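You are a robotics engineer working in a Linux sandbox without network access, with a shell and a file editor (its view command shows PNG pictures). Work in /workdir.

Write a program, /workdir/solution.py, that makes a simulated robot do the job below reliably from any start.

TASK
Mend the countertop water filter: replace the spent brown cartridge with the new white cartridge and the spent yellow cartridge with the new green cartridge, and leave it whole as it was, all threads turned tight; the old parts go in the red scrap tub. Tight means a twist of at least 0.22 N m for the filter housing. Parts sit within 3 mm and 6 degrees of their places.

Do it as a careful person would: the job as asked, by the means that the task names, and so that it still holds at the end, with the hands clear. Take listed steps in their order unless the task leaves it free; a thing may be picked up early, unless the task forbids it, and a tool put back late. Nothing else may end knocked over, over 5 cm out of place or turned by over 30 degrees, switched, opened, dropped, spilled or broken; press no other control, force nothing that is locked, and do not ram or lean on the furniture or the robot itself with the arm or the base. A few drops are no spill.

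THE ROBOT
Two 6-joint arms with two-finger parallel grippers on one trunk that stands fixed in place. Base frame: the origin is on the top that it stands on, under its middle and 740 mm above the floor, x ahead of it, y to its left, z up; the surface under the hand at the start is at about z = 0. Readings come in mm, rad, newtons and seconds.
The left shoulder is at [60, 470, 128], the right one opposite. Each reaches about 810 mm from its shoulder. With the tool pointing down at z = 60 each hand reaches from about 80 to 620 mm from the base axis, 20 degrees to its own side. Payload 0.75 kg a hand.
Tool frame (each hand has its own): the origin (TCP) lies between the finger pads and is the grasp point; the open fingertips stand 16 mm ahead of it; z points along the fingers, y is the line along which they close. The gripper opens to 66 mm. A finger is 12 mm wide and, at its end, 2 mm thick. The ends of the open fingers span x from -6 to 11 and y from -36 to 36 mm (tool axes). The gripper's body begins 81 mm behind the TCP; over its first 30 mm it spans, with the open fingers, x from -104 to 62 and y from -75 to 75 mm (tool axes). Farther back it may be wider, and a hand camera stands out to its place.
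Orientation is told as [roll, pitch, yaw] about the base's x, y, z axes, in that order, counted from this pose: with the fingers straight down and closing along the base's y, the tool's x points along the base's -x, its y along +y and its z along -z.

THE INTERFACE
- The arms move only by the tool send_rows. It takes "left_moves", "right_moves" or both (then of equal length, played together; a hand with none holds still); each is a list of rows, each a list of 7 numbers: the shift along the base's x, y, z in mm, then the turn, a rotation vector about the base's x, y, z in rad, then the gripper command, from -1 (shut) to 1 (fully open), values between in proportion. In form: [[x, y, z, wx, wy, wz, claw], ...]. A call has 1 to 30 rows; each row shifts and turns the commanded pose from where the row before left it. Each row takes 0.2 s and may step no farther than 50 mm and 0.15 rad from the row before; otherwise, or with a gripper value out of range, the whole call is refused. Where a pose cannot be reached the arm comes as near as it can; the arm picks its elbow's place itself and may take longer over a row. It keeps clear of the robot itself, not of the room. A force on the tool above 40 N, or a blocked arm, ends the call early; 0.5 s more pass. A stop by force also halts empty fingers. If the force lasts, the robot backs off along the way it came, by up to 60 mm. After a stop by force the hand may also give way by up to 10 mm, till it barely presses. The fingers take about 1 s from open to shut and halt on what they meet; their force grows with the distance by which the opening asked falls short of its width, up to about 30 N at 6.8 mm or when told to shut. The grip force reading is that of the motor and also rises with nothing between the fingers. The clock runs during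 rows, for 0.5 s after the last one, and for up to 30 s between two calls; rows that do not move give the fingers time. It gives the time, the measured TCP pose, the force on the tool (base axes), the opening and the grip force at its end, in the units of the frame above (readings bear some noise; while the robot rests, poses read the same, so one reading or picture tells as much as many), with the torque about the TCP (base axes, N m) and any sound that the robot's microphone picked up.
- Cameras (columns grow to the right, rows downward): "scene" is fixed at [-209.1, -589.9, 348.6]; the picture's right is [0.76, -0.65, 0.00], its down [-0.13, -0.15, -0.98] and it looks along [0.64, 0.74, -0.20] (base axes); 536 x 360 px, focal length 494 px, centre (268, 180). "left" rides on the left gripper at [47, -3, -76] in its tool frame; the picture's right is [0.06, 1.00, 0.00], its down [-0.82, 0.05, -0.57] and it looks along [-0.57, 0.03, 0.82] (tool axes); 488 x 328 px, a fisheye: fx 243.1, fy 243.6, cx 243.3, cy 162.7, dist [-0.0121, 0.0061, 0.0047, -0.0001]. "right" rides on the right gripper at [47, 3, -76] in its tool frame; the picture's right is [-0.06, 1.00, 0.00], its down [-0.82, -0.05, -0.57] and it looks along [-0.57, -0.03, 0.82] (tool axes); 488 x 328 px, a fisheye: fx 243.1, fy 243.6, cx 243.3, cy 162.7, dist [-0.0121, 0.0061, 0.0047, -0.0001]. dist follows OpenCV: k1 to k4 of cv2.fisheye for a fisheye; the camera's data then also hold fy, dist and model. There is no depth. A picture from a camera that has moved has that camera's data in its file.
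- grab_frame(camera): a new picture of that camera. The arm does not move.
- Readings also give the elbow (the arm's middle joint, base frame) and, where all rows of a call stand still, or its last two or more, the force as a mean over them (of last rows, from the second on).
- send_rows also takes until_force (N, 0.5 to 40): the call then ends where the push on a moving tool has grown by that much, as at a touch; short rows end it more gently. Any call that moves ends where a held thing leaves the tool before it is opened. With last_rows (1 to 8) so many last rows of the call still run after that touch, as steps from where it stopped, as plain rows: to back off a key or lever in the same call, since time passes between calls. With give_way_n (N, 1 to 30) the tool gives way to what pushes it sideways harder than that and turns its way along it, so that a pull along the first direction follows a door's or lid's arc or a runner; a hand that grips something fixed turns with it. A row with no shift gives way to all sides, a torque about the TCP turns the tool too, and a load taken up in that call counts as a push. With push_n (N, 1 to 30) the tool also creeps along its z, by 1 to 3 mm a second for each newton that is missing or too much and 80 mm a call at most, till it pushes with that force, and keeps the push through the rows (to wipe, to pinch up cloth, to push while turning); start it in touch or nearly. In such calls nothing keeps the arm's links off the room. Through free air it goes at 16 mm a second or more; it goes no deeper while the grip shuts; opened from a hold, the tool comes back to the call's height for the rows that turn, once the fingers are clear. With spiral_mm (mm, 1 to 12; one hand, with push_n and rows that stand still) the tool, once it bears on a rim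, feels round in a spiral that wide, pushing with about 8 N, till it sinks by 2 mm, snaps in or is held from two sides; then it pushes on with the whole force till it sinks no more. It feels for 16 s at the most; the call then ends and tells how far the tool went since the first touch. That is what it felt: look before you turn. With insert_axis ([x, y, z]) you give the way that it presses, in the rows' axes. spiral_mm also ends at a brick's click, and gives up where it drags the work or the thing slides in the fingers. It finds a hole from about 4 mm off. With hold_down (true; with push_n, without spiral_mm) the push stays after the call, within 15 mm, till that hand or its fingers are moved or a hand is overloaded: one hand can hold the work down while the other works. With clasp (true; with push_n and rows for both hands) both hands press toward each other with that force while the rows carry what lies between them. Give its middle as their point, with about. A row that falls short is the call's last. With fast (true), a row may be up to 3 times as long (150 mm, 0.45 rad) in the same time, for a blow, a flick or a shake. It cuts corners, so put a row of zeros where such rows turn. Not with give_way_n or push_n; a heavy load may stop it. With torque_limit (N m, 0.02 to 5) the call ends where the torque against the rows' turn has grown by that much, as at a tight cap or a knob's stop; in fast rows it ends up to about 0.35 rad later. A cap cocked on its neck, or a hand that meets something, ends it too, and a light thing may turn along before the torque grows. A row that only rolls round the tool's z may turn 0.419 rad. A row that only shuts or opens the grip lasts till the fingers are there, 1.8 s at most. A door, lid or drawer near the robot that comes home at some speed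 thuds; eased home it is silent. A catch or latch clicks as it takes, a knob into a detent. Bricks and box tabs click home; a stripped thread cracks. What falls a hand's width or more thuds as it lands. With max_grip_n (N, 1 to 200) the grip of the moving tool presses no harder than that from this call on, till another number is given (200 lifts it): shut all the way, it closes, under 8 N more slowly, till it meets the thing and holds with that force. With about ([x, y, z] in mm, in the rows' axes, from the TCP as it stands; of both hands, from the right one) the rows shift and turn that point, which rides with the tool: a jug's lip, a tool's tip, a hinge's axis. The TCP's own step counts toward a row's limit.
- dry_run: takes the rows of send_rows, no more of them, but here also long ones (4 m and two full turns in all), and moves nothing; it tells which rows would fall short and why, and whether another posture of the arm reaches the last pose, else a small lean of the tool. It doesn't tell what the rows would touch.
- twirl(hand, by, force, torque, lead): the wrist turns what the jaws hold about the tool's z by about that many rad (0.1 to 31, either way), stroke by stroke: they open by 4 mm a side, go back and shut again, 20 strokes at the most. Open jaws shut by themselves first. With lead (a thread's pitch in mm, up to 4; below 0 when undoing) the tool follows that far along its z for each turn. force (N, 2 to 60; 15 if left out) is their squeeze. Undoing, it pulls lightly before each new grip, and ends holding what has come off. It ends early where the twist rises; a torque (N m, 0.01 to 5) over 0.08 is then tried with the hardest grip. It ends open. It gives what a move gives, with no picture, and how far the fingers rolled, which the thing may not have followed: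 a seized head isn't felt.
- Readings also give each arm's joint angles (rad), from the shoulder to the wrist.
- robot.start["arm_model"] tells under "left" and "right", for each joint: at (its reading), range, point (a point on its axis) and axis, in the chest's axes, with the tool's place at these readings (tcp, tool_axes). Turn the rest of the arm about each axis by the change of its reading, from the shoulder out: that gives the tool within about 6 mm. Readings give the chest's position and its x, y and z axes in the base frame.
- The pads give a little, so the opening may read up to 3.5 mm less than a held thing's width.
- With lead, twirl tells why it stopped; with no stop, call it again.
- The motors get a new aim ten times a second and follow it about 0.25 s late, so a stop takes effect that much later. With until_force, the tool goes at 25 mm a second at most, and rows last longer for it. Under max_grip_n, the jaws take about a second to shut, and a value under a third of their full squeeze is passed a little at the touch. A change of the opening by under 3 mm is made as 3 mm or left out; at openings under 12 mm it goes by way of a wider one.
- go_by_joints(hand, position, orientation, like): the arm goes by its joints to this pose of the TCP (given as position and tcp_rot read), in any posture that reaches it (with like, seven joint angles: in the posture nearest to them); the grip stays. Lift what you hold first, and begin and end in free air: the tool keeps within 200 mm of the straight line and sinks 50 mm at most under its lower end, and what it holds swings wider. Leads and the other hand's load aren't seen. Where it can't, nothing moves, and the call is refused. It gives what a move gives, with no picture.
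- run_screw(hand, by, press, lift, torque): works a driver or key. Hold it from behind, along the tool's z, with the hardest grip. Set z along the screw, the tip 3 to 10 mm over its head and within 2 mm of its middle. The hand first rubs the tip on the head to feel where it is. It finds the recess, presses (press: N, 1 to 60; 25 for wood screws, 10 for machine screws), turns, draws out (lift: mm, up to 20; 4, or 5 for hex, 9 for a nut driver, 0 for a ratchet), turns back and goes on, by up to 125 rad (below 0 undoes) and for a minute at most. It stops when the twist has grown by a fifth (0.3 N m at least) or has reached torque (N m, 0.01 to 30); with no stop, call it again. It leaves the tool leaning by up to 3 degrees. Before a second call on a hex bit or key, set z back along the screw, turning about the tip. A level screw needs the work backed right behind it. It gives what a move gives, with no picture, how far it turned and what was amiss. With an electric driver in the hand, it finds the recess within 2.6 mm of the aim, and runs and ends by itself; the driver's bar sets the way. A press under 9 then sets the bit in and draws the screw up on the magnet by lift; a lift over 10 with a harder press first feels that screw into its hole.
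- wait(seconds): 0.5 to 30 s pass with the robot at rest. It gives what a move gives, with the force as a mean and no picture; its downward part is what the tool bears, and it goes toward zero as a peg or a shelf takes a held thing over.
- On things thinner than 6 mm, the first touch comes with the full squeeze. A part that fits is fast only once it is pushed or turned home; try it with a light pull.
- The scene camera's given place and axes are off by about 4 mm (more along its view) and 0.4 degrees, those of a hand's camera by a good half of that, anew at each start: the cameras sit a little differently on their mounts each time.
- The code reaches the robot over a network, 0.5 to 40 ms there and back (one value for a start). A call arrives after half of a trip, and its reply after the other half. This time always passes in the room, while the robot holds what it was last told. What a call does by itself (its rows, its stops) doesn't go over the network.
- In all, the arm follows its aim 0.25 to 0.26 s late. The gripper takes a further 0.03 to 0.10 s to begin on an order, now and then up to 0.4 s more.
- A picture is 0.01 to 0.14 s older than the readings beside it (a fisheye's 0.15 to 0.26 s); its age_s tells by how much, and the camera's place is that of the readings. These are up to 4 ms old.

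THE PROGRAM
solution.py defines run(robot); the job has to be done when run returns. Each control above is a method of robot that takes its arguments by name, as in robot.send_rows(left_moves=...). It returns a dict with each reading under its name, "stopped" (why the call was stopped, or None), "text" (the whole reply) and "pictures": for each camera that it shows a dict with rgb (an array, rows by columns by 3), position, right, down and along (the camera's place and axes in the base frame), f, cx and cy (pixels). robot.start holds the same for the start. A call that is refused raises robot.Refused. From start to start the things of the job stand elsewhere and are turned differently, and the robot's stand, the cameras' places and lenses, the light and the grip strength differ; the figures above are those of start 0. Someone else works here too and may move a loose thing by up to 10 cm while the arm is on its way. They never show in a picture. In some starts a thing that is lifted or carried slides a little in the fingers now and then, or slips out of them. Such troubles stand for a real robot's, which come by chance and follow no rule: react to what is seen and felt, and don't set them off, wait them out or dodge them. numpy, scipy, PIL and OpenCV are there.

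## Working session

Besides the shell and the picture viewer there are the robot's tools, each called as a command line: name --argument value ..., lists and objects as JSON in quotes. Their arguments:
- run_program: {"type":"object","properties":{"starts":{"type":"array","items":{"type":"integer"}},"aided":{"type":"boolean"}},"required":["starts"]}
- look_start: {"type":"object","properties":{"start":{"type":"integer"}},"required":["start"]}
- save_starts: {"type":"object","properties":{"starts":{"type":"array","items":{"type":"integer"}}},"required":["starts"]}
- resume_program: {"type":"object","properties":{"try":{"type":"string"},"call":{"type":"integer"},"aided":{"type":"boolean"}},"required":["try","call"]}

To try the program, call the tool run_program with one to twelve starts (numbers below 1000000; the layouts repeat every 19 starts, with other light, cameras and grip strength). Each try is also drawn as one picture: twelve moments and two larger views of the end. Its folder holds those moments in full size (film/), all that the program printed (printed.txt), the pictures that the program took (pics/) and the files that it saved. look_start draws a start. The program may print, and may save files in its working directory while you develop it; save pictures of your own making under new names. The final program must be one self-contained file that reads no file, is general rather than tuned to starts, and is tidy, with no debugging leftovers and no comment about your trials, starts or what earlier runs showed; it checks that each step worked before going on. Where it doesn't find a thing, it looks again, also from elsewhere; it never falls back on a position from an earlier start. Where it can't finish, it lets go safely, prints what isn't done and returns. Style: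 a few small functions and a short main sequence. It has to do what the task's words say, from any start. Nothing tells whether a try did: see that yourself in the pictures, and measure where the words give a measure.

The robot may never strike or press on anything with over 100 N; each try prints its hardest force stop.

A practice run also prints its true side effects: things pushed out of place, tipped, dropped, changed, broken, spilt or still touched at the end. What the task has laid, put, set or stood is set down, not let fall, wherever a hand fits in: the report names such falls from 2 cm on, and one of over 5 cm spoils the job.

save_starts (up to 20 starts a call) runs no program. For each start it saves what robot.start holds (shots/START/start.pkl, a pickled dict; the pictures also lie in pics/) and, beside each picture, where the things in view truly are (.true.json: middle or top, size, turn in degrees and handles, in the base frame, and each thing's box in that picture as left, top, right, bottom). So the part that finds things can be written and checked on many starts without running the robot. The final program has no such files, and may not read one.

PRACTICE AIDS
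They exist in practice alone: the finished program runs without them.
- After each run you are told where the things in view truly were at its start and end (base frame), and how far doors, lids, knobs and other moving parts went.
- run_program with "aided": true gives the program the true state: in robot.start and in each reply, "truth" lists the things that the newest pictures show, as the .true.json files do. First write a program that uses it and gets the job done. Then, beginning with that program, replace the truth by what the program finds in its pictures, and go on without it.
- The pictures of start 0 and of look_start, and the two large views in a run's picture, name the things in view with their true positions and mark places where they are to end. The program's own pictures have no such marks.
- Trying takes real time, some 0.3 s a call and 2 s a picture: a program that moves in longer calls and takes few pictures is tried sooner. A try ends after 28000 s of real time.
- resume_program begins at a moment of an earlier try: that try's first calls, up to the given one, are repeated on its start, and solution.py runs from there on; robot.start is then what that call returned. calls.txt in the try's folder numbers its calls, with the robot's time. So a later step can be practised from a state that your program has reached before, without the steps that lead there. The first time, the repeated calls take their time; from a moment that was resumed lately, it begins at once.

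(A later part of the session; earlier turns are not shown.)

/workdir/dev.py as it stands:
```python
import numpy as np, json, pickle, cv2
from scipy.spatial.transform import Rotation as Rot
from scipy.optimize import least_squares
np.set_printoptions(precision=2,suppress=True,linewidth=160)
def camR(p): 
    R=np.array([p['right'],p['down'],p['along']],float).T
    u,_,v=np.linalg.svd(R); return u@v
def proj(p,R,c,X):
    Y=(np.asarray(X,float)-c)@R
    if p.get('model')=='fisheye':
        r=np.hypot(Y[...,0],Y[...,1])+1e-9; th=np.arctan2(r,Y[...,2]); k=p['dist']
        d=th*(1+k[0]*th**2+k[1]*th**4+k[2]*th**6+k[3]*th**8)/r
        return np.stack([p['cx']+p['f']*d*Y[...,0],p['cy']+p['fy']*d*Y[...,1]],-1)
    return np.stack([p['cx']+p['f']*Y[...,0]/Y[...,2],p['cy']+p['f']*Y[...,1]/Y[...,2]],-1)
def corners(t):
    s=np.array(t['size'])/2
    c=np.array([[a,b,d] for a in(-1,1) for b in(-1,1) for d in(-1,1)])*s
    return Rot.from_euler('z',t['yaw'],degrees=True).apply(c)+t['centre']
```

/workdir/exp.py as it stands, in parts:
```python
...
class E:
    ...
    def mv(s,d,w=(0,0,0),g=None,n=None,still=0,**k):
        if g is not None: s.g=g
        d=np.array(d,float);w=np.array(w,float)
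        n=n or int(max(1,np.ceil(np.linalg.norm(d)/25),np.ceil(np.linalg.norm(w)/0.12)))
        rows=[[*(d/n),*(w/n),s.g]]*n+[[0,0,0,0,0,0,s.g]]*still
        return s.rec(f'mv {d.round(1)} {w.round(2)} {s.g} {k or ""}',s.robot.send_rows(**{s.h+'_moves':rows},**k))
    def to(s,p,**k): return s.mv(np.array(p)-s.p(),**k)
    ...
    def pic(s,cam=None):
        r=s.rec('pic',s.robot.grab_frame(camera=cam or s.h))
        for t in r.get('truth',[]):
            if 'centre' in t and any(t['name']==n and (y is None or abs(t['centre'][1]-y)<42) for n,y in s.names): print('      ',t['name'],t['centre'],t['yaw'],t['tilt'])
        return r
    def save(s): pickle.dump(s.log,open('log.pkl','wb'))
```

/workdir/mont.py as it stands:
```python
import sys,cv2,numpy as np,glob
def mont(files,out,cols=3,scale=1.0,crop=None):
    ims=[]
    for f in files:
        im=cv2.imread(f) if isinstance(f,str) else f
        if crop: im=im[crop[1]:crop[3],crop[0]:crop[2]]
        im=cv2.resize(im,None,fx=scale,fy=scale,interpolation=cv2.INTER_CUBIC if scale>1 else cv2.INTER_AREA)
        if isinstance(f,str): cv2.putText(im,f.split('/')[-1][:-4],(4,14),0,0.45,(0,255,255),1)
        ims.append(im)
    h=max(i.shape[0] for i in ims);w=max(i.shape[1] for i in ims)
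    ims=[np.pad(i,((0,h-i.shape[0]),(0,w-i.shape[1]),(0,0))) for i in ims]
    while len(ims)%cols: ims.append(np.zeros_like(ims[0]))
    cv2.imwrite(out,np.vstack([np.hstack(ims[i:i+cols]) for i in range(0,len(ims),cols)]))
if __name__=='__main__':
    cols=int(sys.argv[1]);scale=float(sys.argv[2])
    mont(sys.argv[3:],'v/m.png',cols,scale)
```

run_program --starts '[0]' --aided true

```text
start 0: the program ran to its end; ended at 46 s after 46 calls; force stops 0; side effects: wf housing0 is still touched; picture: runs/005_start0/film.png
truly, at the start (base frame, mm): red seal middle [350.0, 65.0, 40.0], turned -90.0 degrees; white cartridge middle [222.0, -16.0, 48.0], turned -75.0 degrees; red seal middle [350.0, -20.0, 40.0], turned -90.0 degrees; black cartridge middle [350.0, -20.0, 86.0], turned -90.0 degrees; red seal middle [350.0, -105.0, 40.0], turned -90.0 degrees; green cartridge middle [124.0, 45.0, 48.0], turned 168.0 degrees; filter housing middle [350.0, 65.0, 98.0], turned -90.0 degrees; filter housing middle [350.0, -20.0, 98.0], turned -90.0 degrees; filter housing middle [350.0, -105.0, 98.0], turned -90.0 degrees; filter spout middle [350.0, -215.0, 125.0], turned -90.0 degrees; spent brown cartridge middle [350.0, 65.0, 86.0], turned -90.0 degrees; spent yellow cartridge middle [350.0, -105.0, 86.0], turned -90.0 degrees; red scrap tub top [419.0, 275.0, 4.0], turned -106.0 degrees; filter base middle [350.0, -41.0, 30.0], turned -90.0 degrees; seal board middle [490.0, -190.0, 13.0], turned -90.0 degrees; red scrap tub middle [419.0, 275.0, 20.0], turned -106.0 degrees
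truly, at the end (base frame, mm): red seal middle [350.0, 65.0, 40.0], turned -90.0 degrees; white cartridge middle [222.0, -16.0, 48.0], turned -75.0 degrees; red seal middle [350.0, -20.0, 40.0], turned -90.0 degrees; black cartridge middle [350.0, -20.0, 86.0], turned -90.0 degrees; red seal middle [350.0, -105.0, 40.0], turned -90.0 degrees; green cartridge middle [124.0, 45.0, 48.0], turned 168.0 degrees; filter housing middle [348.0, 65.0, 126.0], turned 95.0 degrees; filter housing middle [350.0, -20.0, 98.0], turned -90.0 degrees; filter housing middle [350.0, -105.0, 98.0], turned -90.0 degrees; filter spout middle [350.0, -215.0, 125.0], turned -90.0 degrees; spent brown cartridge middle [350.0, 65.0, 86.0], turned -90.0 degrees; spent yellow cartridge middle [350.0, -105.0, 86.0], turned -90.0 degrees; red scrap tub top [419.0, 275.0, 4.0], turned -106.0 degrees; filter base middle [350.0, -41.0, 30.0], turned -90.0 degrees; red scrap tub middle [419.0, 275.0, 20.0], turned -106.0 degrees; seal board middle [490.0, -190.0, 13.0], turned -90.0 degrees
, 0.57, -0.15] gap=52.4 gf=29.0 j6=-0.838  
       filter housing [349.0, 65.0, 105.0] -71.0 1
#26 mv [0. 0. 1.] [0.   0.   1.83] -1  t=31.2 p=[350.2, 66.4, 142.6] r=[0.021, 0.024, 0.051] F=[2.8, -1.7, -0.1] T=[-0.81, 0.08, -0.14] gap=52.6 gf=29.3 j6=0.993  
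       filter housing [350.0, 65.0, 105.0] 35.0 0
#28 mv [0. 0. 1.] [0.   0.   1.83] -1  t=32.8 p=[348.7, 66.6, 143.8] r=[0.017, -0.035, 1.887] F=[4.3, -3.6, -1.9] T=[-0.11, 0.93, -0.18] gap=52.4 gf=29.7 j6=2.833  
       filter housing [349.0, 65.0, 106.0] 140.0 0
#30 mv [0. 0. 0.] [0. 0. 0.] 1  t=33.7 p=[350.0, 67.7, 145.8] r=[0.01, -0.037, 1.892] F=[0.2, 1.5, -2.3] T=[-0.05, 0.06, -0.04] gap=66.1 gf=0.1 j6=2.838  
#31 mv [0. 0. 0.] [ 0.   0.  -5.5] 1  t=37.2 p=[350.5, 66.9, 146.2] r=[-0.017, -0.028, 2.695] F=[4.2, -5.2, 1.1] T=[0.0, 0.08, 0.12] gap=66.1 gf=0.1 j6=-2.642  
#32 mv [0. 0. 0.] [0. 0. 0.] -1 {'max_grip_n': 200} t=38.7 p=[349.9, 66.4, 145.8] r=[-0.016, -0.028, 2.684] F=[-2.5, 4.2, -0.2] T=[-0.19, -0.25, 0.15] gap=52.6 gf=30.4 j6=-2.651  
#33 mv [0. 0. 1.] [0.   0.   1.83] -1  t=40.2 p=[349.8, 66.7, 146.1] r=[-0.024, 0.021, -1.787] F=[1.2, -1.9, 0.8] T=[0.28, 0.24, -0.15] gap=52.4 gf=29.3 j6=-0.841  
       filter housing [350.0, 65.0, 107.0] -116.0 0
#35 mv [0. 0. 1.] [0.   0.   1.83] -1  t=41.7 p=[346.8, 64.7, 146.6] r=[0.024, 0.024, 0.047] F=[-2.3, 2.8, 0.2] T=[-0.07, 0.06, -0.11] gap=52.4 gf=28.7 j6=0.998  
       filter housing [348.0, 64.0, 108.0] -11.0 3
#37 mv [0. 0. 1.] [0.   0.   1.83] -1  t=43.2 p=[347.6, 64.5, 147.6] r=[0.009, -0.028, 1.878] F=[-1.9, 1.8, 0.4] T=[-0.4, -0.2, -0.09] gap=52.4 gf=29.4 j6=2.831  
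       filter housing [348.0, 64.0, 108.0] 94.0 2
#39 mv [0. 0. 4.] [0. 0. 0.] -1  t=43.9 p=[346.5, 66.5, 151.1] r=[0.012, -0.04, 1.885] F=[-5.0, 5.9, -5.5] T=[-0.15, -0.08, -0.11] gap=52.4 gf=29.2 j6=2.838  
       filter housing [347.0, 66.0, 112.0] 95.0 2
#41 mv [0. 0. 4.] [0. 0. 0.] -1  t=44.6 p=[346.8, 66.1, 155.9] r=[0.01, -0.037, 1.885] F=[-5.5, 7.3, -6.0] T=[-0.14, -0.02, -0.12] gap=52.4 gf=29.1 j6=2.838  
       filter housing [348.0, 65.0, 117.0] 95.0 2
#43 mv [0. 0. 4.] [0. 0. 0.] -1  t=45.5 p=[346.8, 65.9, 160.5] r=[0.01, -0.037, 1.887] F=[-6.5, 8.3, -5.6] T=[-0.13, -0.04, -0.13] gap=52.4 gf=28.8 j6=2.838  
       filter housing [348.0, 65.0, 121.0] 95.0 2
#45 mv [0. 0. 4.] [0. 0. 0.] -1  t=46.2 p=[346.9, 65.9, 165.2] r=[0.01, -0.035, 1.887] F=[-5.8, 8.8, -6.2] T=[-0.14, -0.01, -0.09] gap=52.4 gf=29.1 j6=2.84  
       filter housing [348.0, 65.0, 126.0] 95.0 2
```

```bash
cd /workdir; cut -c1-190 runs/005_start0/printed.txt | head -32;  python3 mont.py 4 0.95 runs/005_start0/pics/*_left.png; ls runs/005_start0/pics/*_left.png | wc -l; python3 mont.py 3 1.2 $(ls runs/005_start0/pics/*_left.png | sed -n '2p;3p;4p;12p;14p;18p')
```

```text
#1 mv [ 34.4 -95.3 -64. ] [0. 0. 0.] 1  t=1.6 p=[349.8, 69.7, 198.8] r=[0.016, 0.016, -0.007] F=[-8.0, 13.4, -6.0] T=[-0.07, -0.11, -0.07] gap=66.1 gf=0.0 j6=0.937  
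#2 mv [0. 0. 0.] [ 0.   0.  -3.6] 1  t=4.1 p=[350.9, 67.9, 198.5] r=[-0.016, -0.024, 2.695] F=[-7.9, 12.4, -5.6] T=[-0.07, -0.08, 0.1] gap=66.1 gf=0.1 j6=-2.644  
#3 mv [  0.   0. -56.] [0. 0. 0.] 1  t=5.2 p=[350.8, 66.8, 136.3] r=[-0.02, -0.03, 2.684] F=[9.2, -11.5, 1.6] T=[0.06, 0.08, 0.09] gap=66.1 gf=0.0 j6=-2.653  
       filter housing [350.0, 65.0, 98.0] -90.0 0
#5 mv [0. 0. 0.] [0. 0. 0.] -1 {'max_grip_n': 200} t=6.6 p=[350.3, 66.0, 135.1] r=[-0.016, -0.028, 2.682] F=[10.1, -14.6, 2.6] T=[0.25, 0.05, 0.17] gap=52.9 gf=29.4 j6=-2.655  
#6 mv [0. 0. 1.] [0.   0.   1.83] -1  t=8.1 p=[350.1, 67.3, 135.4] r=[-0.028, 0.024, -1.787] F=[4.6, -3.7, 0.5] T=[0.06, 0.4, -0.12] gap=52.6 gf=28.8 j6=-0.841  
       filter housing [350.0, 65.0, 99.0] 15.0 0
#8 mv [0. 0. 1.] [0.   0.   1.83] -1  t=9.8 p=[348.5, 66.5, 136.0] r=[0.026, 0.028, 0.056] F=[6.8, -9.1, 0.3] T=[-0.53, 0.22, -0.15] gap=52.7 gf=29.0 j6=1.002  
       filter housing [350.0, 65.0, 100.0] 122.0 0
#10 mv [0. 0. 1.] [0.   0.   1.83] -1  t=11.4 p=[348.2, 65.2, 136.8] r=[0.016, -0.031, 1.88] F=[-1.5, 2.5, -2.7] T=[-0.42, 0.48, -0.14] gap=52.4 gf=28.6 j6=2.829  
       filter housing [349.0, 65.0, 101.0] -133.0 1
#12 mv [0. 0. 0.] [0. 0. 0.] 1  t=12.3 p=[349.2, 67.4, 137.0] r=[0.01, -0.039, 1.89] F=[-1.1, 3.2, -3.9] T=[-0.17, -0.04, -0.13] gap=66.1 gf=0.1 j6=2.838  
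#13 mv [0. 0. 0.] [ 0.   0.  -5.5] 1  t=15.9 p=[349.1, 67.9, 138.3] r=[-0.023, -0.035, 2.691] F=[-2.2, 2.7, -3.5] T=[-0.05, 0.0, 0.11] gap=66.1 gf=0.1 j6=-2.644  
#14 mv [0. 0. 0.] [0. 0. 0.] -1 {'max_grip_n': 200} t=17.3 p=[348.2, 67.0, 138.5] r=[-0.021, -0.035, 2.682] F=[-2.9, 4.2, 0.2] T=[-0.15, -0.06, -0.04] gap=52.7 gf=29.8 j6=-2.651  
#15 mv [0. 0. 1.] [0.   0.   1.83] -1  t=18.8 p=[348.7, 65.0, 138.7] r=[-0.027, 0.017, -1.789] F=[-0.8, 2.5, -4.4] T=[-0.14, 0.2, -0.16] gap=52.4 gf=28.7 j6=-0.84  
       filter housing [349.0, 65.0, 102.0] -26.0 0
#17 mv [0. 0. 1.] [0.   0.   1.83] -1  t=20.6 p=[351.1, 66.5, 139.7] r=[0.019, 0.025, 0.059] F=[5.2, -4.1, -0.7] T=[-0.63, 0.2, -0.13] gap=52.6 gf=28.9 j6=1.0  
       filter housing [350.0, 65.0, 102.0] 80.0 0
#19 mv [0. 0. 1.] [0.   0.   1.83] -1  t=22.1 p=[348.8, 67.5, 140.4] r=[0.019, -0.037, 1.883] F=[1.6, -1.7, -0.2] T=[-0.14, 0.89, -0.14] gap=52.4 gf=28.7 j6=2.829  
       filter housing [349.0, 65.0, 103.0] -175.0 0
#21 mv [0. 0. 0.] [0. 0. 0.] 1  t=23.0 p=[350.1, 68.3, 140.7] r=[0.009, -0.038, 1.895] F=[1.4, -1.4, -1.0] T=[0.08, 0.13, -0.12] gap=66.1 gf=0.1 j6=2.841  
#22 mv [0. 0. 0.] [ 0.   0.  -5.5] 1  t=26.5 p=[350.4, 68.0, 141.3] r=[-0.019, -0.029, 2.693] F=[1.9, -2.1, -0.7] T=[-0.03, 0.06, 0.09] gap=66.1 gf=0.0 j6=-2.644  
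#23 mv [0. 0. 0.] [0. 0. 0.] -1 {'max_grip_n': 200} t=28.1 p=[349.1, 66.7, 141.3] r=[-0.018, -0.03, 2.685] F=[1.9, -1.7, 0.2] T=[-0.01, 0.04, 0.14] gap=52.6 gf=29.5 j6=-2.649  
#24 mv [0. 0. 1.] [0.   0.   1.83] -1  t=29.7 p=[348.3, 66.1, 142.3] r=[-0.03, 0.021, -1.787] F=[-2.2, 4.4, -0.5] T=[-0.08, 0.57, -0.15] gap=52.4 gf=29.0 j6=-0.838  
       filter housing [349.0, 65.0, 105.0] -71.0 1
#26 mv [0. 0. 1.] [0.   0.   1.83] -1  t=31.2 p=[350.2, 66.4, 142.6] r=[0.021, 0.024, 0.051] F=[2.8, -1.7, -0.1] T=[-0.81, 0.08, -0.14] gap=52.6 gf=29.3 j6=0.993  
       filter housing [350.0, 65.0, 105.0] 35.0 0
#28 mv [0. 0. 1.] [0.   0.   1.83] -1  t=32.8 p=[348.7, 66.6, 143.8] r=[0.017, -0.035, 1.887] F=[4.3, -3.6, -1.9] T=[-0.11, 0.93, -0.18] gap=52.4 gf=29.7 j6=2.833  
       filter housing [349.0, 65.0, 106.0] 140.0 0
#30 mv [0. 0. 0.] [0. 0. 0.] 1  t=33.7 p=[350.0, 67.7, 145.8] r=[0.01, -0.037, 1.892] F=[0.2, 1.5, -2.3] T=[-0.05, 0.06, -0.04] gap=66.1 gf=0.1 j6=2.838  
#31 mv [0. 0. 0.] [ 0.   0.  -5.5] 1  t=37.2 p=[350.5, 66.9, 146.2] r=[-0.017, -0.028, 2.695] F=[4.2, -5.2, 1.1] T=[0.0, 0.08, 0.12] gap=66.1 gf=0.1 j6=-2.642  
#32 mv [0. 0. 0.] [0. 0. 0.] -1 {'max_grip_n': 200} t=38.7 p=[349.9, 66.4, 145.8] r=[-0.016, -0.028, 2.684] F=[-2.5, 4.2, -0.2] T=[-0.19, -0.25, 0.15] gap=52.6 gf=30.4 j6=-2.651  
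18
```

View /workdir/v/m.png

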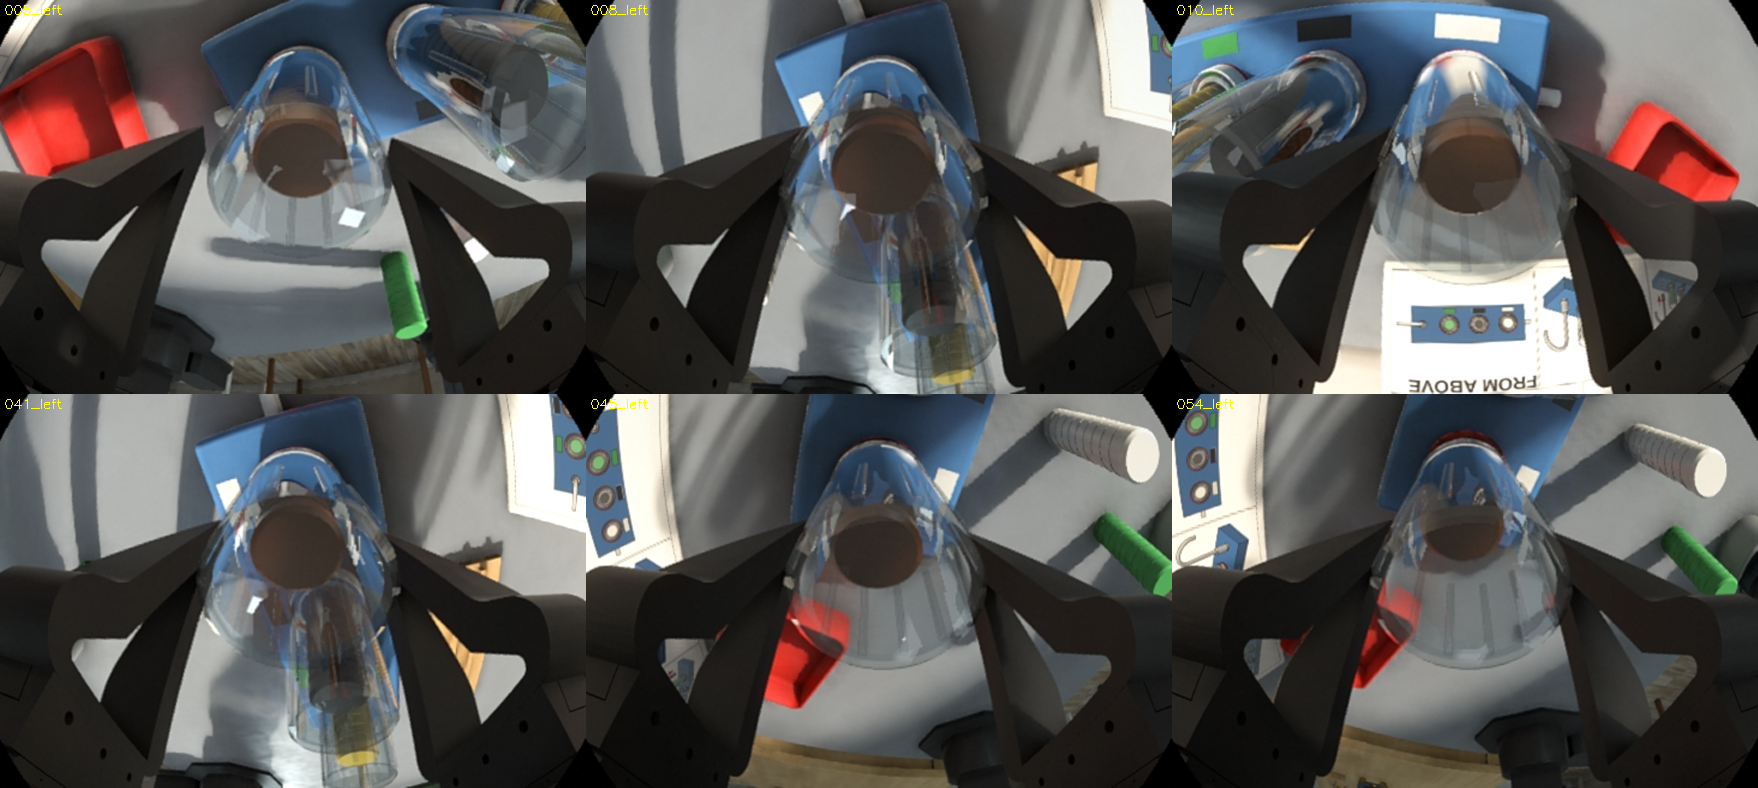

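```bash
cd /workdir; cat >> dev.py <<'EOF'
def rectify(p,R,c,x0,x1,y0,y1,z,s=4):
    xs=np.arange(x0,x1,1/s); ys=np.arange(y0,y1,1/s)
    X=np.stack([*np.meshgrid(xs,ys,indexing='ij'),np.full((len(xs),len(ys)),z)],-1)
    u=proj(p,R,c,X).astype(np.float32)
    return cv2.remap(p['rgb'][...,::-1],u[...,0],u[...,1],cv2.INTER_CUBIC)
def pics(run,cam=None):
    import glob
    out=[]
    for f in sorted(glob.glob(f'{run}/pics/*.png')):
        if cam and cam not in f: continue
        p=json.load(open(f[:-4]+'.json')); p['rgb']=cv2.imread(f)[...,::-1].copy(); p['position']=np.array(p['position']); p['file']=f
        out.append(p)
    return out
EOF
python3 -c "
from dev import *
ims=[]
for p,(x,y) in [(pics('shots/0','right')[0],(350,-20)),(pics('runs/002_start0','left')[2],(350,-20)),(pics('shots/10','scene')[0],(300,-70))]:
    im=rectify(p,camR(p),p['position'],x-70,x+70,y-220,y+170,38,3)
    for k in range(-200,170,50): cv2.line(im,((k+220)*3,0),((k+220)*3,15),(0,0,255),1); cv2.putText(im,str(k),((k+220)*3,25),0,0.4,(0,0,255))
    for k in range(-60,70,20): cv2.line(im,(0,(k+70)*3),(15,(k+70)*3),(0,0,255),1); cv2.putText(im,str(k),(15,(k+70)*3),0,0.4,(0,0,255))
    ims.append(im)
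cv2.imwrite('v/m.png',np.vstack(ims))
"
```

```text
(no output)
```

View /workdir/v/m.png

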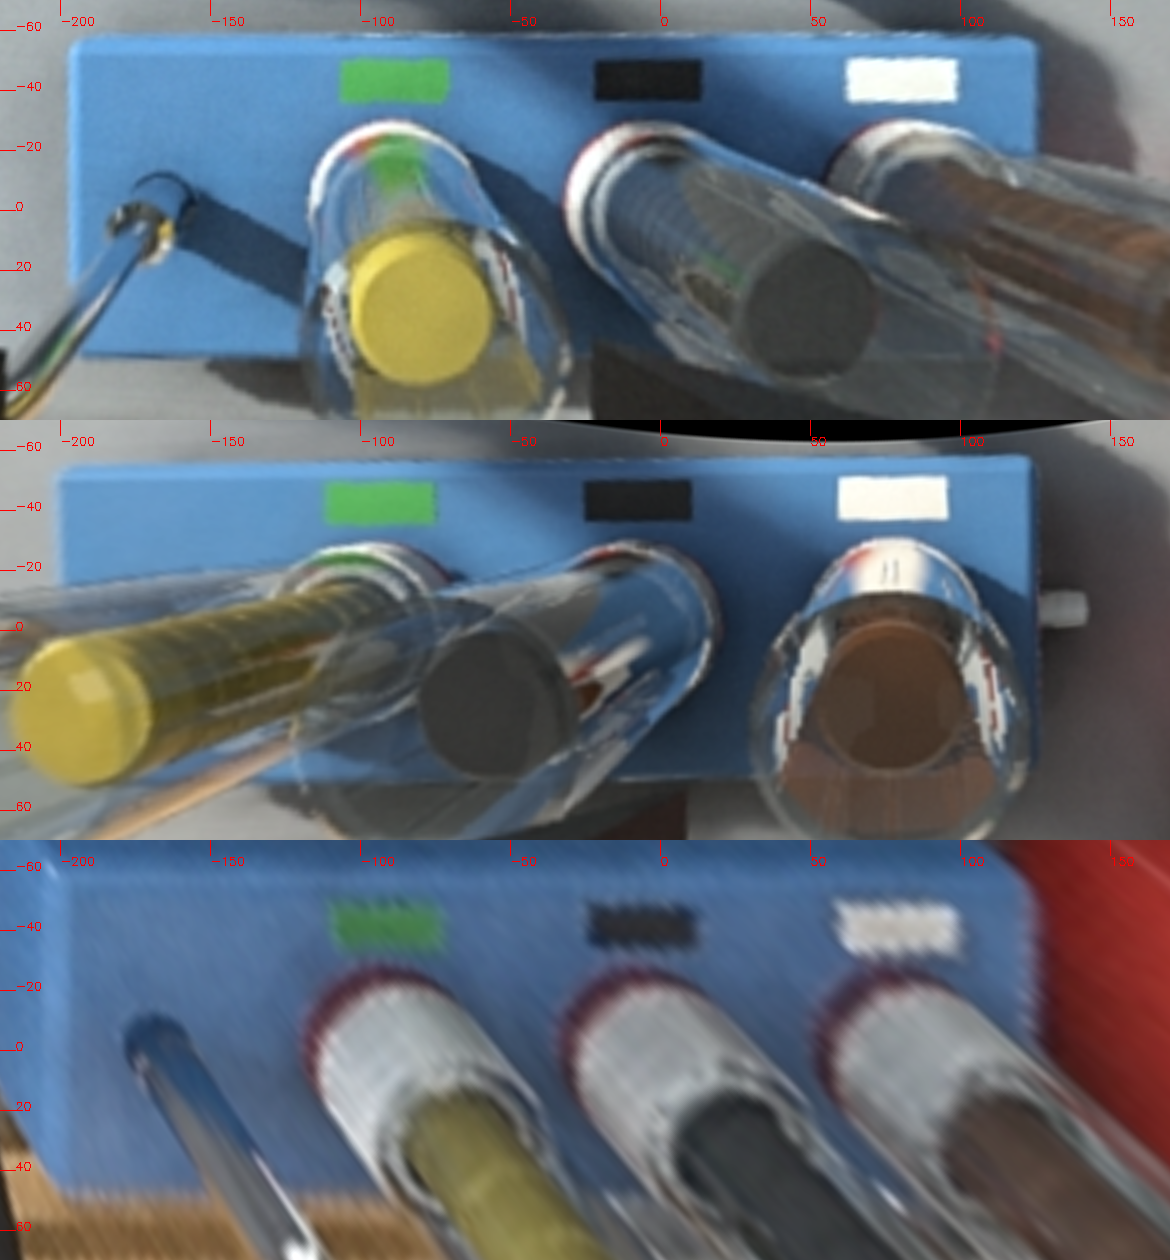

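```bash
cd /workdir; cat > fit0.py <<'EOF'
from dev import *
M=dict(w=55.,v0=-195.,v1=130.,r=4.,lx=-40.,lw=7.,ll=18.,zl=38.3)
def blue(rgb):
    f=rgb.astype(np.float32)
    return np.clip((np.minimum(f[...,2]-f[...,0],2.2*(f[...,2]-f[...,1])+0.0))/(f[...,2]+f[...,0]+20),-.2,.6)
def hidden(X,c,tops=(154,154,154)):
    h=np.zeros(len(X),bool); d=c-X
    for v,top in zip((-85,0,85),tops):
        a=X[:,:2]-[0,v]; t=np.clip(-(a*d[:,:2]).sum(1)/(d[:,:2]**2).sum(1),0,(top-X[:,2])/d[:,2])
        h|=np.linalg.norm(a+t[:,None]*d[:,:2],axis=1)<30.5
    return h
def edges(c,m=M):
    """points, tangents, direction into the blue"""
    P=[];T=[];N=[];K=[]
    r=m['r']
    for k,(n,off,lo,hi) in enumerate([((1,0),m['w'],m['v0'],m['v1']),((-1,0),m['w'],m['v0'],m['v1']),((0,1),m['v1'],-55,55),((0,-1),-m['v0'],-55,55)]):
        n=np.array([*n,0.]); t=np.abs(n[[1,0,2]]); s=np.linspace(lo+9,hi-9,60 if k<2 else 20)
        ax=n*(off-r)+[0,0,r if c@n>off else 38-r]
        d=c-ax; d-=t*(d@t); L=np.linalg.norm(d); d/=L
        o=np.cross(t,d); o*=np.sign(o@n); o=o*np.sqrt(1-(r/L)**2)+d*r/L
        P.append(ax+r*o+s[:,None]*t);T.append(np.tile(t,(len(s),1)));N.append(np.tile(-o,(len(s),1)));K+=[k]*len(s)
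    for j,v in enumerate((-85,0,85)):
        for n,off,half,cnt in [((1,0),m['lw'],m['ll'],10),((-1,0),m['lw'],m['ll'],10),((0,1),m['ll'],m['lw'],5),((0,-1),m['ll'],m['lw'],5)]:
            n=np.array([*n,0.]); t=np.abs(n[[1,0,2]]); s=np.linspace(-half+2.5,half-2.5,cnt)
            P.append([m['lx'],v,m['zl']]+n*off+s[:,None]*t);T.append(np.tile(t,(cnt,1)));N.append(np.tile(n,(cnt,1)));K+=[4+j]*cnt
    return np.vstack(P),np.vstack(T),np.vstack(N),np.array(K)
def samp(im,u): return cv2.remap(im,u[...,0].astype(np.float32),u[...,1].astype(np.float32),cv2.INTER_LINEAR)
def match(p,R,c,L,m=M):
    P,T,N,K=edges(c,m)
    u=proj(p,R,c,P); t=proj(p,R,c,P+T*.5)-u; t/=np.linalg.norm(t,axis=1)[:,None]
    n=t[:,::-1]*[1,-1]; n*=np.sign(((proj(p,R,c,P+N*.5)-u)*n).sum(1))[:,None]
    h,w=p['rgb'].shape[:2]
    ok=~hidden(P,c)&(u[:,0]>4)&(u[:,0]<w-5)&(u[:,1]>4)&(u[:,1]<h-5)&(np.hypot(u[:,0]-p['cx'],u[:,1]-p['cy'])<255)
    s=np.arange(-L-4,L+4.01,.5); U=u[:,None]+s[:,None]*n[:,None]
    b=samp(p['blue'],U); rgb=samp(p['f32'],U)
    bb=np.clip(b,0.05,0.3)
    step=(bb[:,10:]+bb[:,8:-2]-bb[:,2:-8]-bb[:,:-10])/2   # centre index +5
    step=step[:,3:-3]; sc=step*(1-0.3*np.abs(s[8:-8])/L)
    i=sc.argmax(1)+8; ok&=step.max(1)>0.09
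    I=np.arange(len(P))
    for it in range(2):
        win=rgb[I[:,None],np.clip(i[:,None]+np.arange(-5,6),0,len(s)-1)]
        a,z=win[:,:2].mean(1),win[:,-2:].mean(1); d=z-a
        al=((win-a[:,None])*d[:,None]).sum(2)/((d*d).sum(1)[:,None]+1e-6)
        e=s[i]+(0.5-np.clip(al,0,1).mean(1))*5.5
        i=np.clip(np.round((e-s[0])*2).astype(int),5,len(s)-6)
    return ok,u+e[:,None]*n,n,P,K
def fit(p,R,c,Ls=(12,8,5,3,2),m=M):
    p['blue']=blue(p['rgb']); p['f32']=p['rgb'].astype(np.float32)
    R0,c0=R,c
    for L in Ls:
        ok,q,n,P,K=match(p,R,c,L,m)
        if ok.sum()<20: return None
        def res(x):
            R2=Rot.from_rotvec(x[:3]/200).as_matrix()@R
            return np.r_[((proj(p,R2,c+x[3:],P[ok])-q[ok])*n[ok]).sum(1),Rot.from_matrix(R2@R0.T).as_rotvec()/0.15,(c+x[3:]-c0)/30]
        o=least_squares(res,np.zeros(6),loss='cauchy',f_scale=max(.5,L/5))
        R=Rot.from_rotvec(o.x[:3]/200).as_matrix()@R; c=c+o.x[3:]
    r=o.fun[:-6]; cov=np.linalg.inv(o.jac.T@o.jac)
    return dict(R=R,c=c,ok=ok,q=q,n=n,K=K,P=P,r=r,sd=np.sqrt(np.diag(cov))*[.286,.286,.286,1,1,1])
def draw(p,f,s=3):
    im=cv2.resize(p['rgb'][...,::-1],None,fx=s,fy=s,interpolation=cv2.INTER_CUBIC)
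    for u in proj(p,f['R'],f['c'],f['P']): cv2.circle(im,tuple(((u+.5)*s).astype(int)),1,(0,0,255),-1)
    for u in f['q'][f['ok']]: cv2.circle(im,tuple(((u+.5)*s).astype(int)),1,(0,255,255),-1)
    return im
def origin(i):
    for c in ['scene','left','right']:
        for t in json.load(open(f'shots/{i%19}/pics/000_{c}.true.json'))['things']:
            if t['name']=='black cartridge': return np.array([*t['centre'][:2],0])
if __name__=='__main__':
    F=[]
    for i,ps in [(0,pics('runs/002_start0','left')[1:])]+[(i,pics(f'shots/{i}','right')+pics(f'shots/{i}','left')) for i in range(19)]:
        for p in ps:
            O=origin(i); f=fit(p,camR(p),p['position']-O)
            if f is None or f['ok'].sum()<100: continue
            D=f['R']@camR(p).T
            tcp=camR(p)@np.array([0,0,89.])
            print(i,p['file'][-14:],f['ok'].sum(),'med',np.median(abs(f['r'])).round(2),'rot',np.degrees(Rot.from_matrix(D).as_rotvec()),'dcam',f['c']+O-p['position'],'dtcp',f['c']+O-p['position']+D@tcp-tcp,'sd',f['sd'])
            F.append((p,f))
    pickle.dump(F,open('F.pkl','wb'))
    import mont; mont.mont([draw(*F[k])[:600] for k in (1,4,8,12)],'v/m.png',1,0.9)
EOF
python3 fit0.py
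```

```text
0 s/003_left.png 176 med 0.19 rot [-0.26  1.72 -0.81] dcam [17.13  0.63 -7.25] dtcp [14.95 -0.39 -8.73] sd [0.41 0.66 0.12 3.53 1.9  2.4 ]
0 s/005_left.png 166 med 0.33 rot [ 0.07 -0.1  -0.68] dcam [ 3.6   7.04 -0.18] dtcp [ 3.77  6.53 -0.09] sd [0.4  1.31 0.12 5.9  1.68 1.75]
0 s/008_left.png 100 med 0.13 rot [-1.23  8.97 -0.7 ] dcam [39.29  2.79 -4.99] dtcp [ 27.22   0.6  -11.87] sd [ 1.03  3.1   0.22 11.57  4.32  2.59]
0 /000_right.png 190 med 0.2 rot [-0.22  1.07 -0.03] dcam [8.45 4.91 2.03] dtcp [7.07 4.6  1.12] sd [0.39 0.54 0.11 2.81 2.16 0.85]
0 s/000_left.png 183 med 0.17 rot [ 0.08  1.16 -0.79] dcam [14.01 -0.24 -4.78] dtcp [12.56 -0.83 -5.78] sd [0.41 0.65 0.12 3.44 1.83 2.49]
3 /000_right.png 199 med 0.42 rot [ 0.68  1.75 -0.13] dcam [4.59 3.3  4.95] dtcp [2.31 4.07 3.41] sd [0.46 1.06 0.15 5.4  2.53 0.91]
3 s/000_left.png 107 med 0.18 rot [-1.03 -1.93 -2.79] dcam [-10.94  -0.15  -4.72] dtcp [-8.39 -3.96 -3.02] sd [0.57 0.96 0.18 4.79 2.83 2.09]
4 /000_right.png 196 med 0.33 rot [-2.7   1.46 -0.26] dcam [ 4.24 -3.84  2.54] dtcp [ 2.33 -7.54  1.54] sd [0.52 1.32 0.14 7.75 3.18 1.71]
5 s/000_left.png 186 med 0.23 rot [-3.2   3.02 -4.39] dcam [17.31  7.99 -9.64] dtcp [ 13.38   0.12 -12.2 ] sd [0.48 0.68 0.13 3.74 2.44 2.7 ]
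10 /000_right.png 201 med 0.42 rot [-0.04  2.19 -2.26] dcam [6.9  0.23 4.64] dtcp [ 3.86 -1.74  2.78] sd [0.53 1.03 0.15 5.28 2.92 0.88]
10 s/000_left.png 115 med 0.31 rot [-0.57  3.64  0.09] dcam [19.99 14.86 -2.88] dtcp [15.21 14.19 -5.94] sd [0.72 1.63 0.17 8.79 3.87 3.41]
11 /000_right.png 123 med 0.11 rot [-2.03 -1.21 -1.05] dcam [ 3.41  5.78 -1.27] dtcp [4.83 2.27 0.01] sd [0.43 0.87 0.13 4.92 2.71 0.8 ]
18 /000_right.png 182 med 0.17 rot [-0.52 -2.05  4.52] dcam [-5.37 -0.13  1.94] dtcp [-2.62  3.3   3.8 ] sd [0.47 0.91 0.14 5.57 3.12 1.13]
```

```bash
cd /workdir; tail -2 runs/005_start0/calls.txt; cat > body.py <<'EOF'
def run(robot):
    e=E(robot,'left',[('spent brown cartridge',None)]); e.g=-1
    e.mv([2,0,85]); e.pic(); e.pic('scene')
    e.mv([0,0,0],[0,0,-1.9],n=6); e.pic()
    e.mv([-120,110,0]); e.mv([0,0,-125]); e.pic()
    e.mv([0,0,-40],until_force=6); e.pic(); 
    e.mv([0,0,0],g=1); e.mv([0,0,60]); e.pic(); e.mv([0,0,60]); e.pic(); e.pic('scene')
    e.to([350,65,200]); e.pic()
    e.mv([0,0,-75]); e.pic(); e.mv([0,0,0],g=-1); e.pic()
    for i in range(4): e.mv([0,0,7]); e.pic()
    e.mv([0,0,20]); e.pic(); e.mv([30,0,10]); e.pic(); e.pic('scene'); e.mv([-30,0,-10]); 
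    e.mv([0,0,-60],until_force=10); e.pic()
    e.save()
EOF
cat exp.py body.py > solution.py
```

```text
45 46.2 s send_rows
46 46.2 s grab_frame
```

resume_program --try "runs/005_start0" --call 45 --aided true

```text
start 0: the program ran to its end; ended at 71 s after 38 calls; force stops 0; side effects: wf spent brown is still touched; picture: runs/006_start0/film.png
truly, at the start (base frame, mm): red seal middle [350.0, 65.0, 40.0], turned -90.0 degrees; white cartridge middle [222.0, -16.0, 48.0], turned -75.0 degrees; red seal middle [350.0, -20.0, 40.0], turned -90.0 degrees; black cartridge middle [350.0, -20.0, 86.0], turned -90.0 degrees; red seal middle [350.0, -105.0, 40.0], turned -90.0 degrees; green cartridge middle [124.0, 45.0, 48.0], turned 168.0 degrees; filter housing middle [350.0, 65.0, 98.0], turned -90.0 degrees; filter housing middle [350.0, -20.0, 98.0], turned -90.0 degrees; filter housing middle [350.0, -105.0, 98.0], turned -90.0 degrees; filter spout middle [350.0, -215.0, 125.0], turned -90.0 degrees; spent brown cartridge middle [350.0, 65.0, 86.0], turned -90.0 degrees; spent yellow cartridge middle [350.0, -105.0, 86.0], turned -90.0 degrees; red scrap tub top [419.0, 275.0, 4.0], turned -106.0 degrees; filter base middle [350.0, -41.0, 30.0], turned -90.0 degrees; seal board middle [490.0, -190.0, 13.0], turned -90.0 degrees; red scrap tub middle [419.0, 275.0, 20.0], turned -106.0 degrees
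truly, at the end (base frame, mm): red seal middle [350.0, 65.0, 40.0], turned -90.0 degrees; white cartridge middle [222.0, -16.0, 48.0], turned -75.0 degrees; red seal middle [350.0, -20.0, 40.0], turned -90.0 degrees; black cartridge middle [350.0, -20.0, 86.0], turned -90.0 degrees; red seal middle [350.0, -105.0, 40.0], turned -90.0 degrees; green cartridge middle [124.0, 45.0, 48.0], turned 168.0 degrees; filter housing middle [232.0, 176.0, 56.0], turned -14.0 degrees; filter housing middle [350.0, -20.0, 98.0], turned -90.0 degrees; filter housing middle [350.0, -105.0, 98.0], turned -90.0 degrees; filter spout middle [350.0, -215.0, 125.0], turned -90.0 degrees; spent brown cartridge middle [350.0, 64.0, 86.0], turned -90.0 degrees; spent yellow cartridge middle [350.0, -105.0, 86.0], turned -90.0 degrees; red scrap tub top [419.0, 275.0, 4.0], turned -106.0 degrees; filter base middle [350.0, -41.0, 30.0], turned -90.0 degrees; red scrap tub middle [419.0, 275.0, 20.0], turned -106.0 degrees; seal board middle [490.0, -190.0, 13.0], turned -90.0 degrees
0, 86.0] -90.0 0
       spent brown cartridge [350.0, 65.0, 86.0] -90.0 0
#17 mv [ 117.9 -112.5   -6.4] [0. 0. 0.] 1  t=60.4 p=[346.5, 62.6, 203.4] r=[0.019, 0.016, -0.004] F=[-10.0, 12.2, -5.5] T=[-0.11, -0.05, 0.15] gap=66.1 gf=0.1 j6=0.955  
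       spent brown cartridge [350.0, 65.0, 86.0] -90.0 0
#19 mv [  0.   0. -75.] [0. 0. 0.] 1  t=61.5 p=[348.8, 63.1, 125.2] r=[0.024, 0.019, 0.0] F=[8.5, -11.7, 3.4] T=[-0.1, 0.08, 0.08] gap=65.9 gf=0.0 j6=0.951  
       spent brown cartridge [350.0, 65.0, 86.0] -90.0 0
#21 mv [0. 0. 0.] [0. 0. 0.] -1  t=62.8 p=[348.8, 64.0, 121.8] r=[0.025, 0.019, -0.003] F=[4.0, -4.0, 0.5] T=[-0.15, -0.12, -0.02] gap=30.8 gf=29.8 j6=0.948  
       spent brown cartridge [350.0, 63.0, 86.0] -90.0 2
#23 mv [0. 0. 7.] [0. 0. 0.] -1  t=63.5 p=[348.3, 64.4, 124.0] r=[0.028, 0.021, -0.003] F=[-0.1, 0.2, -6.6] T=[-0.32, -0.19, 0.02] gap=30.8 gf=30.4 j6=0.948  
       spent brown cartridge [350.0, 64.0, 88.0] -90.0 2
#25 mv [0. 0. 7.] [0. 0. 0.] -1  t=64.3 p=[348.3, 64.2, 130.7] r=[0.03, 0.023, -0.004] F=[0.6, -0.7, -7.4] T=[-0.29, -0.21, 0.0] gap=30.8 gf=30.2 j6=0.948  
       spent brown cartridge [350.0, 64.0, 95.0] -90.0 2
#27 mv [0. 0. 7.] [0. 0. 0.] -1  t=65.0 p=[348.2, 64.1, 137.6] r=[0.031, 0.024, -0.002] F=[0.4, -0.5, -7.0] T=[-0.22, -0.16, -0.04] gap=30.8 gf=30.1 j6=0.948  
       spent brown cartridge [350.0, 64.0, 102.0] -90.0 2
#29 mv [0. 0. 7.] [0. 0. 0.] -1  t=65.7 p=[347.9, 65.1, 144.0] r=[0.037, 0.028, -0.002] F=[-0.3, 0.2, -6.1] T=[-0.15, -0.07, -0.02] gap=30.8 gf=30.3 j6=0.948  
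       spent brown cartridge [349.0, 65.0, 108.0] -90.0 3
#31 mv [ 0.  0. 20.] [0. 0. 0.] -1  t=66.4 p=[348.3, 64.4, 166.5] r=[0.031, 0.024, -0.002] F=[-2.0, 3.1, -4.8] T=[-0.1, -0.03, -0.01] gap=30.8 gf=30.0 j6=0.949  
       spent brown cartridge [350.0, 64.0, 131.0] -90.0 2
#33 mv [30.  0. 10.] [0. 0. 0.] -1  t=67.3 p=[377.0, 63.6, 185.3] r=[0.017, 0.016, 0.0] F=[-11.9, 13.0, -6.5] T=[-0.11, -0.06, 0.12] gap=30.8 gf=29.8 j6=0.906  
       spent brown cartridge [378.0, 62.0, 150.0] -90.0 2
       spent brown cartridge [378.0, 62.0, 150.0] -90.0 2
#36 mv [-30.   0. -10.] [0. 0. 0.] -1  t=68.3 p=[351.7, 62.1, 168.0] r=[0.028, 0.023, -0.007] F=[11.1, -14.2, 2.6] T=[0.14, 0.07, -0.16] gap=30.8 gf=30.3 j6=0.942  
#37 mv [  0.   0. -60.] [0. 0. 0.] -1 {'until_force': 10} t=71.2 p=[348.7, 64.6, 121.4] r=[0.014, 0.012, -0.007] F=[4.9, -6.1, 10.4] T=[0.3, 0.35, -0.12] gap=30.8 gf=30.2 j6=0.942  
       spent brown cartridge [350.0, 64.0, 86.0] -90.0 1
```

```bash
cd /workdir; grep "^#" runs/006_start0/printed.txt | cut -c1-230 | head -8; ls runs/006_start0/pics/*.png | xargs -n1 basename | tr '\n' ' '; python3 - <<'EOF'
import glob,mont,cv2
L=sorted(glob.glob('runs/006_start0/pics/*_left.png')); S=sorted(glob.glob('runs/006_start0/pics/*_scene.png'))
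print(len(L),len(S))
mont.mont([L[k] for k in (-16,-15,-14,-11,-10,-9,-7,-3,-2)],'v/m.png',3,1.2)
mont.mont(S[-3:],'v/m2.png',3,2.6,crop=(150,100,370,330))
EOF
```

```text
#1 mv [ 2.  0. 85.] [0. 0. 0.] -1  t=47.5 p=[350.3, 62.5, 254.2] r=[0.007, -0.026, 1.89] F=[-9.5, 13.7, -8.7] T=[-0.05, 0.01, -0.08] gap=52.4 gf=29.4 j6=2.841  
#4 mv [0. 0. 0.] [ 0.   0.  -1.9] -1  t=49.2 p=[350.6, 61.8, 246.9] r=[0.031, 0.024, 0.003] F=[-4.8, 5.2, -6.5] T=[-0.06, -0.12, 0.1] gap=52.4 gf=29.0 j6=0.955  
#6 mv [-120.  110.    0.] [0. 0. 0.] -1  t=51.2 p=[235.0, 173.5, 256.5] r=[0.022, 0.016, -0.002] F=[6.9, -8.7, 3.7] T=[0.15, 0.0, -0.11] gap=52.4 gf=29.1 j6=1.033  
#7 mv [   0.    0. -125.] [0. 0. 0.] -1  t=52.8 p=[232.1, 176.8, 137.5] r=[0.007, 0.007, -0.005] F=[0.9, -1.0, 3.9] T=[0.11, 0.06, -0.03] gap=52.4 gf=29.0 j6=1.033  
#9 mv [  0.   0. -40.] [0. 0. 0.] -1 {'until_force': 6} t=54.9 p=[231.5, 176.7, 97.1] r=[0.005, 0.007, -0.005] F=[0.3, -1.5, 3.1] T=[0.09, 0.07, -0.01] gap=52.4 gf=29.5 j6=1.033  
#11 mv [0. 0. 0.] [0. 0. 0.] 1  t=56.2 p=[231.1, 176.5, 97.0] r=[0.005, 0.009, -0.004] F=[-0.5, -0.9, -0.6] T=[0.08, -0.02, 0.04] gap=66.1 gf=0.2 j6=1.031  
#12 mv [ 0.  0. 60.] [0. 0. 0.] 1  t=57.3 p=[231.2, 178.3, 146.7] r=[0.029, 0.021, -0.004] F=[1.5, 0.4, -4.7] T=[-0.11, -0.04, -0.08] gap=66.1 gf=0.0 j6=1.033  
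#14 mv [ 0.  0. 60.] [0. 0. 0.] 1  t=58.5 p=[232.1, 177.5, 206.4] r=[0.029, 0.021, -0.004] F=[0.6, 0.1, -4.8] T=[-0.1, 0.0, -0.08] gap=66.1 gf=0.1 j6=1.033  
056_left.png 057_scene.png 059_left.png 063_left.png 065_left.png 068_left.png 071_left.png 072_scene.png 074_left.png 076_left.png 078_left.png 081_left.png 083_left.png 085_left.png 087_left.png 089_left.png 091_left.png 092_scene.png 095_left.png 16 3
```

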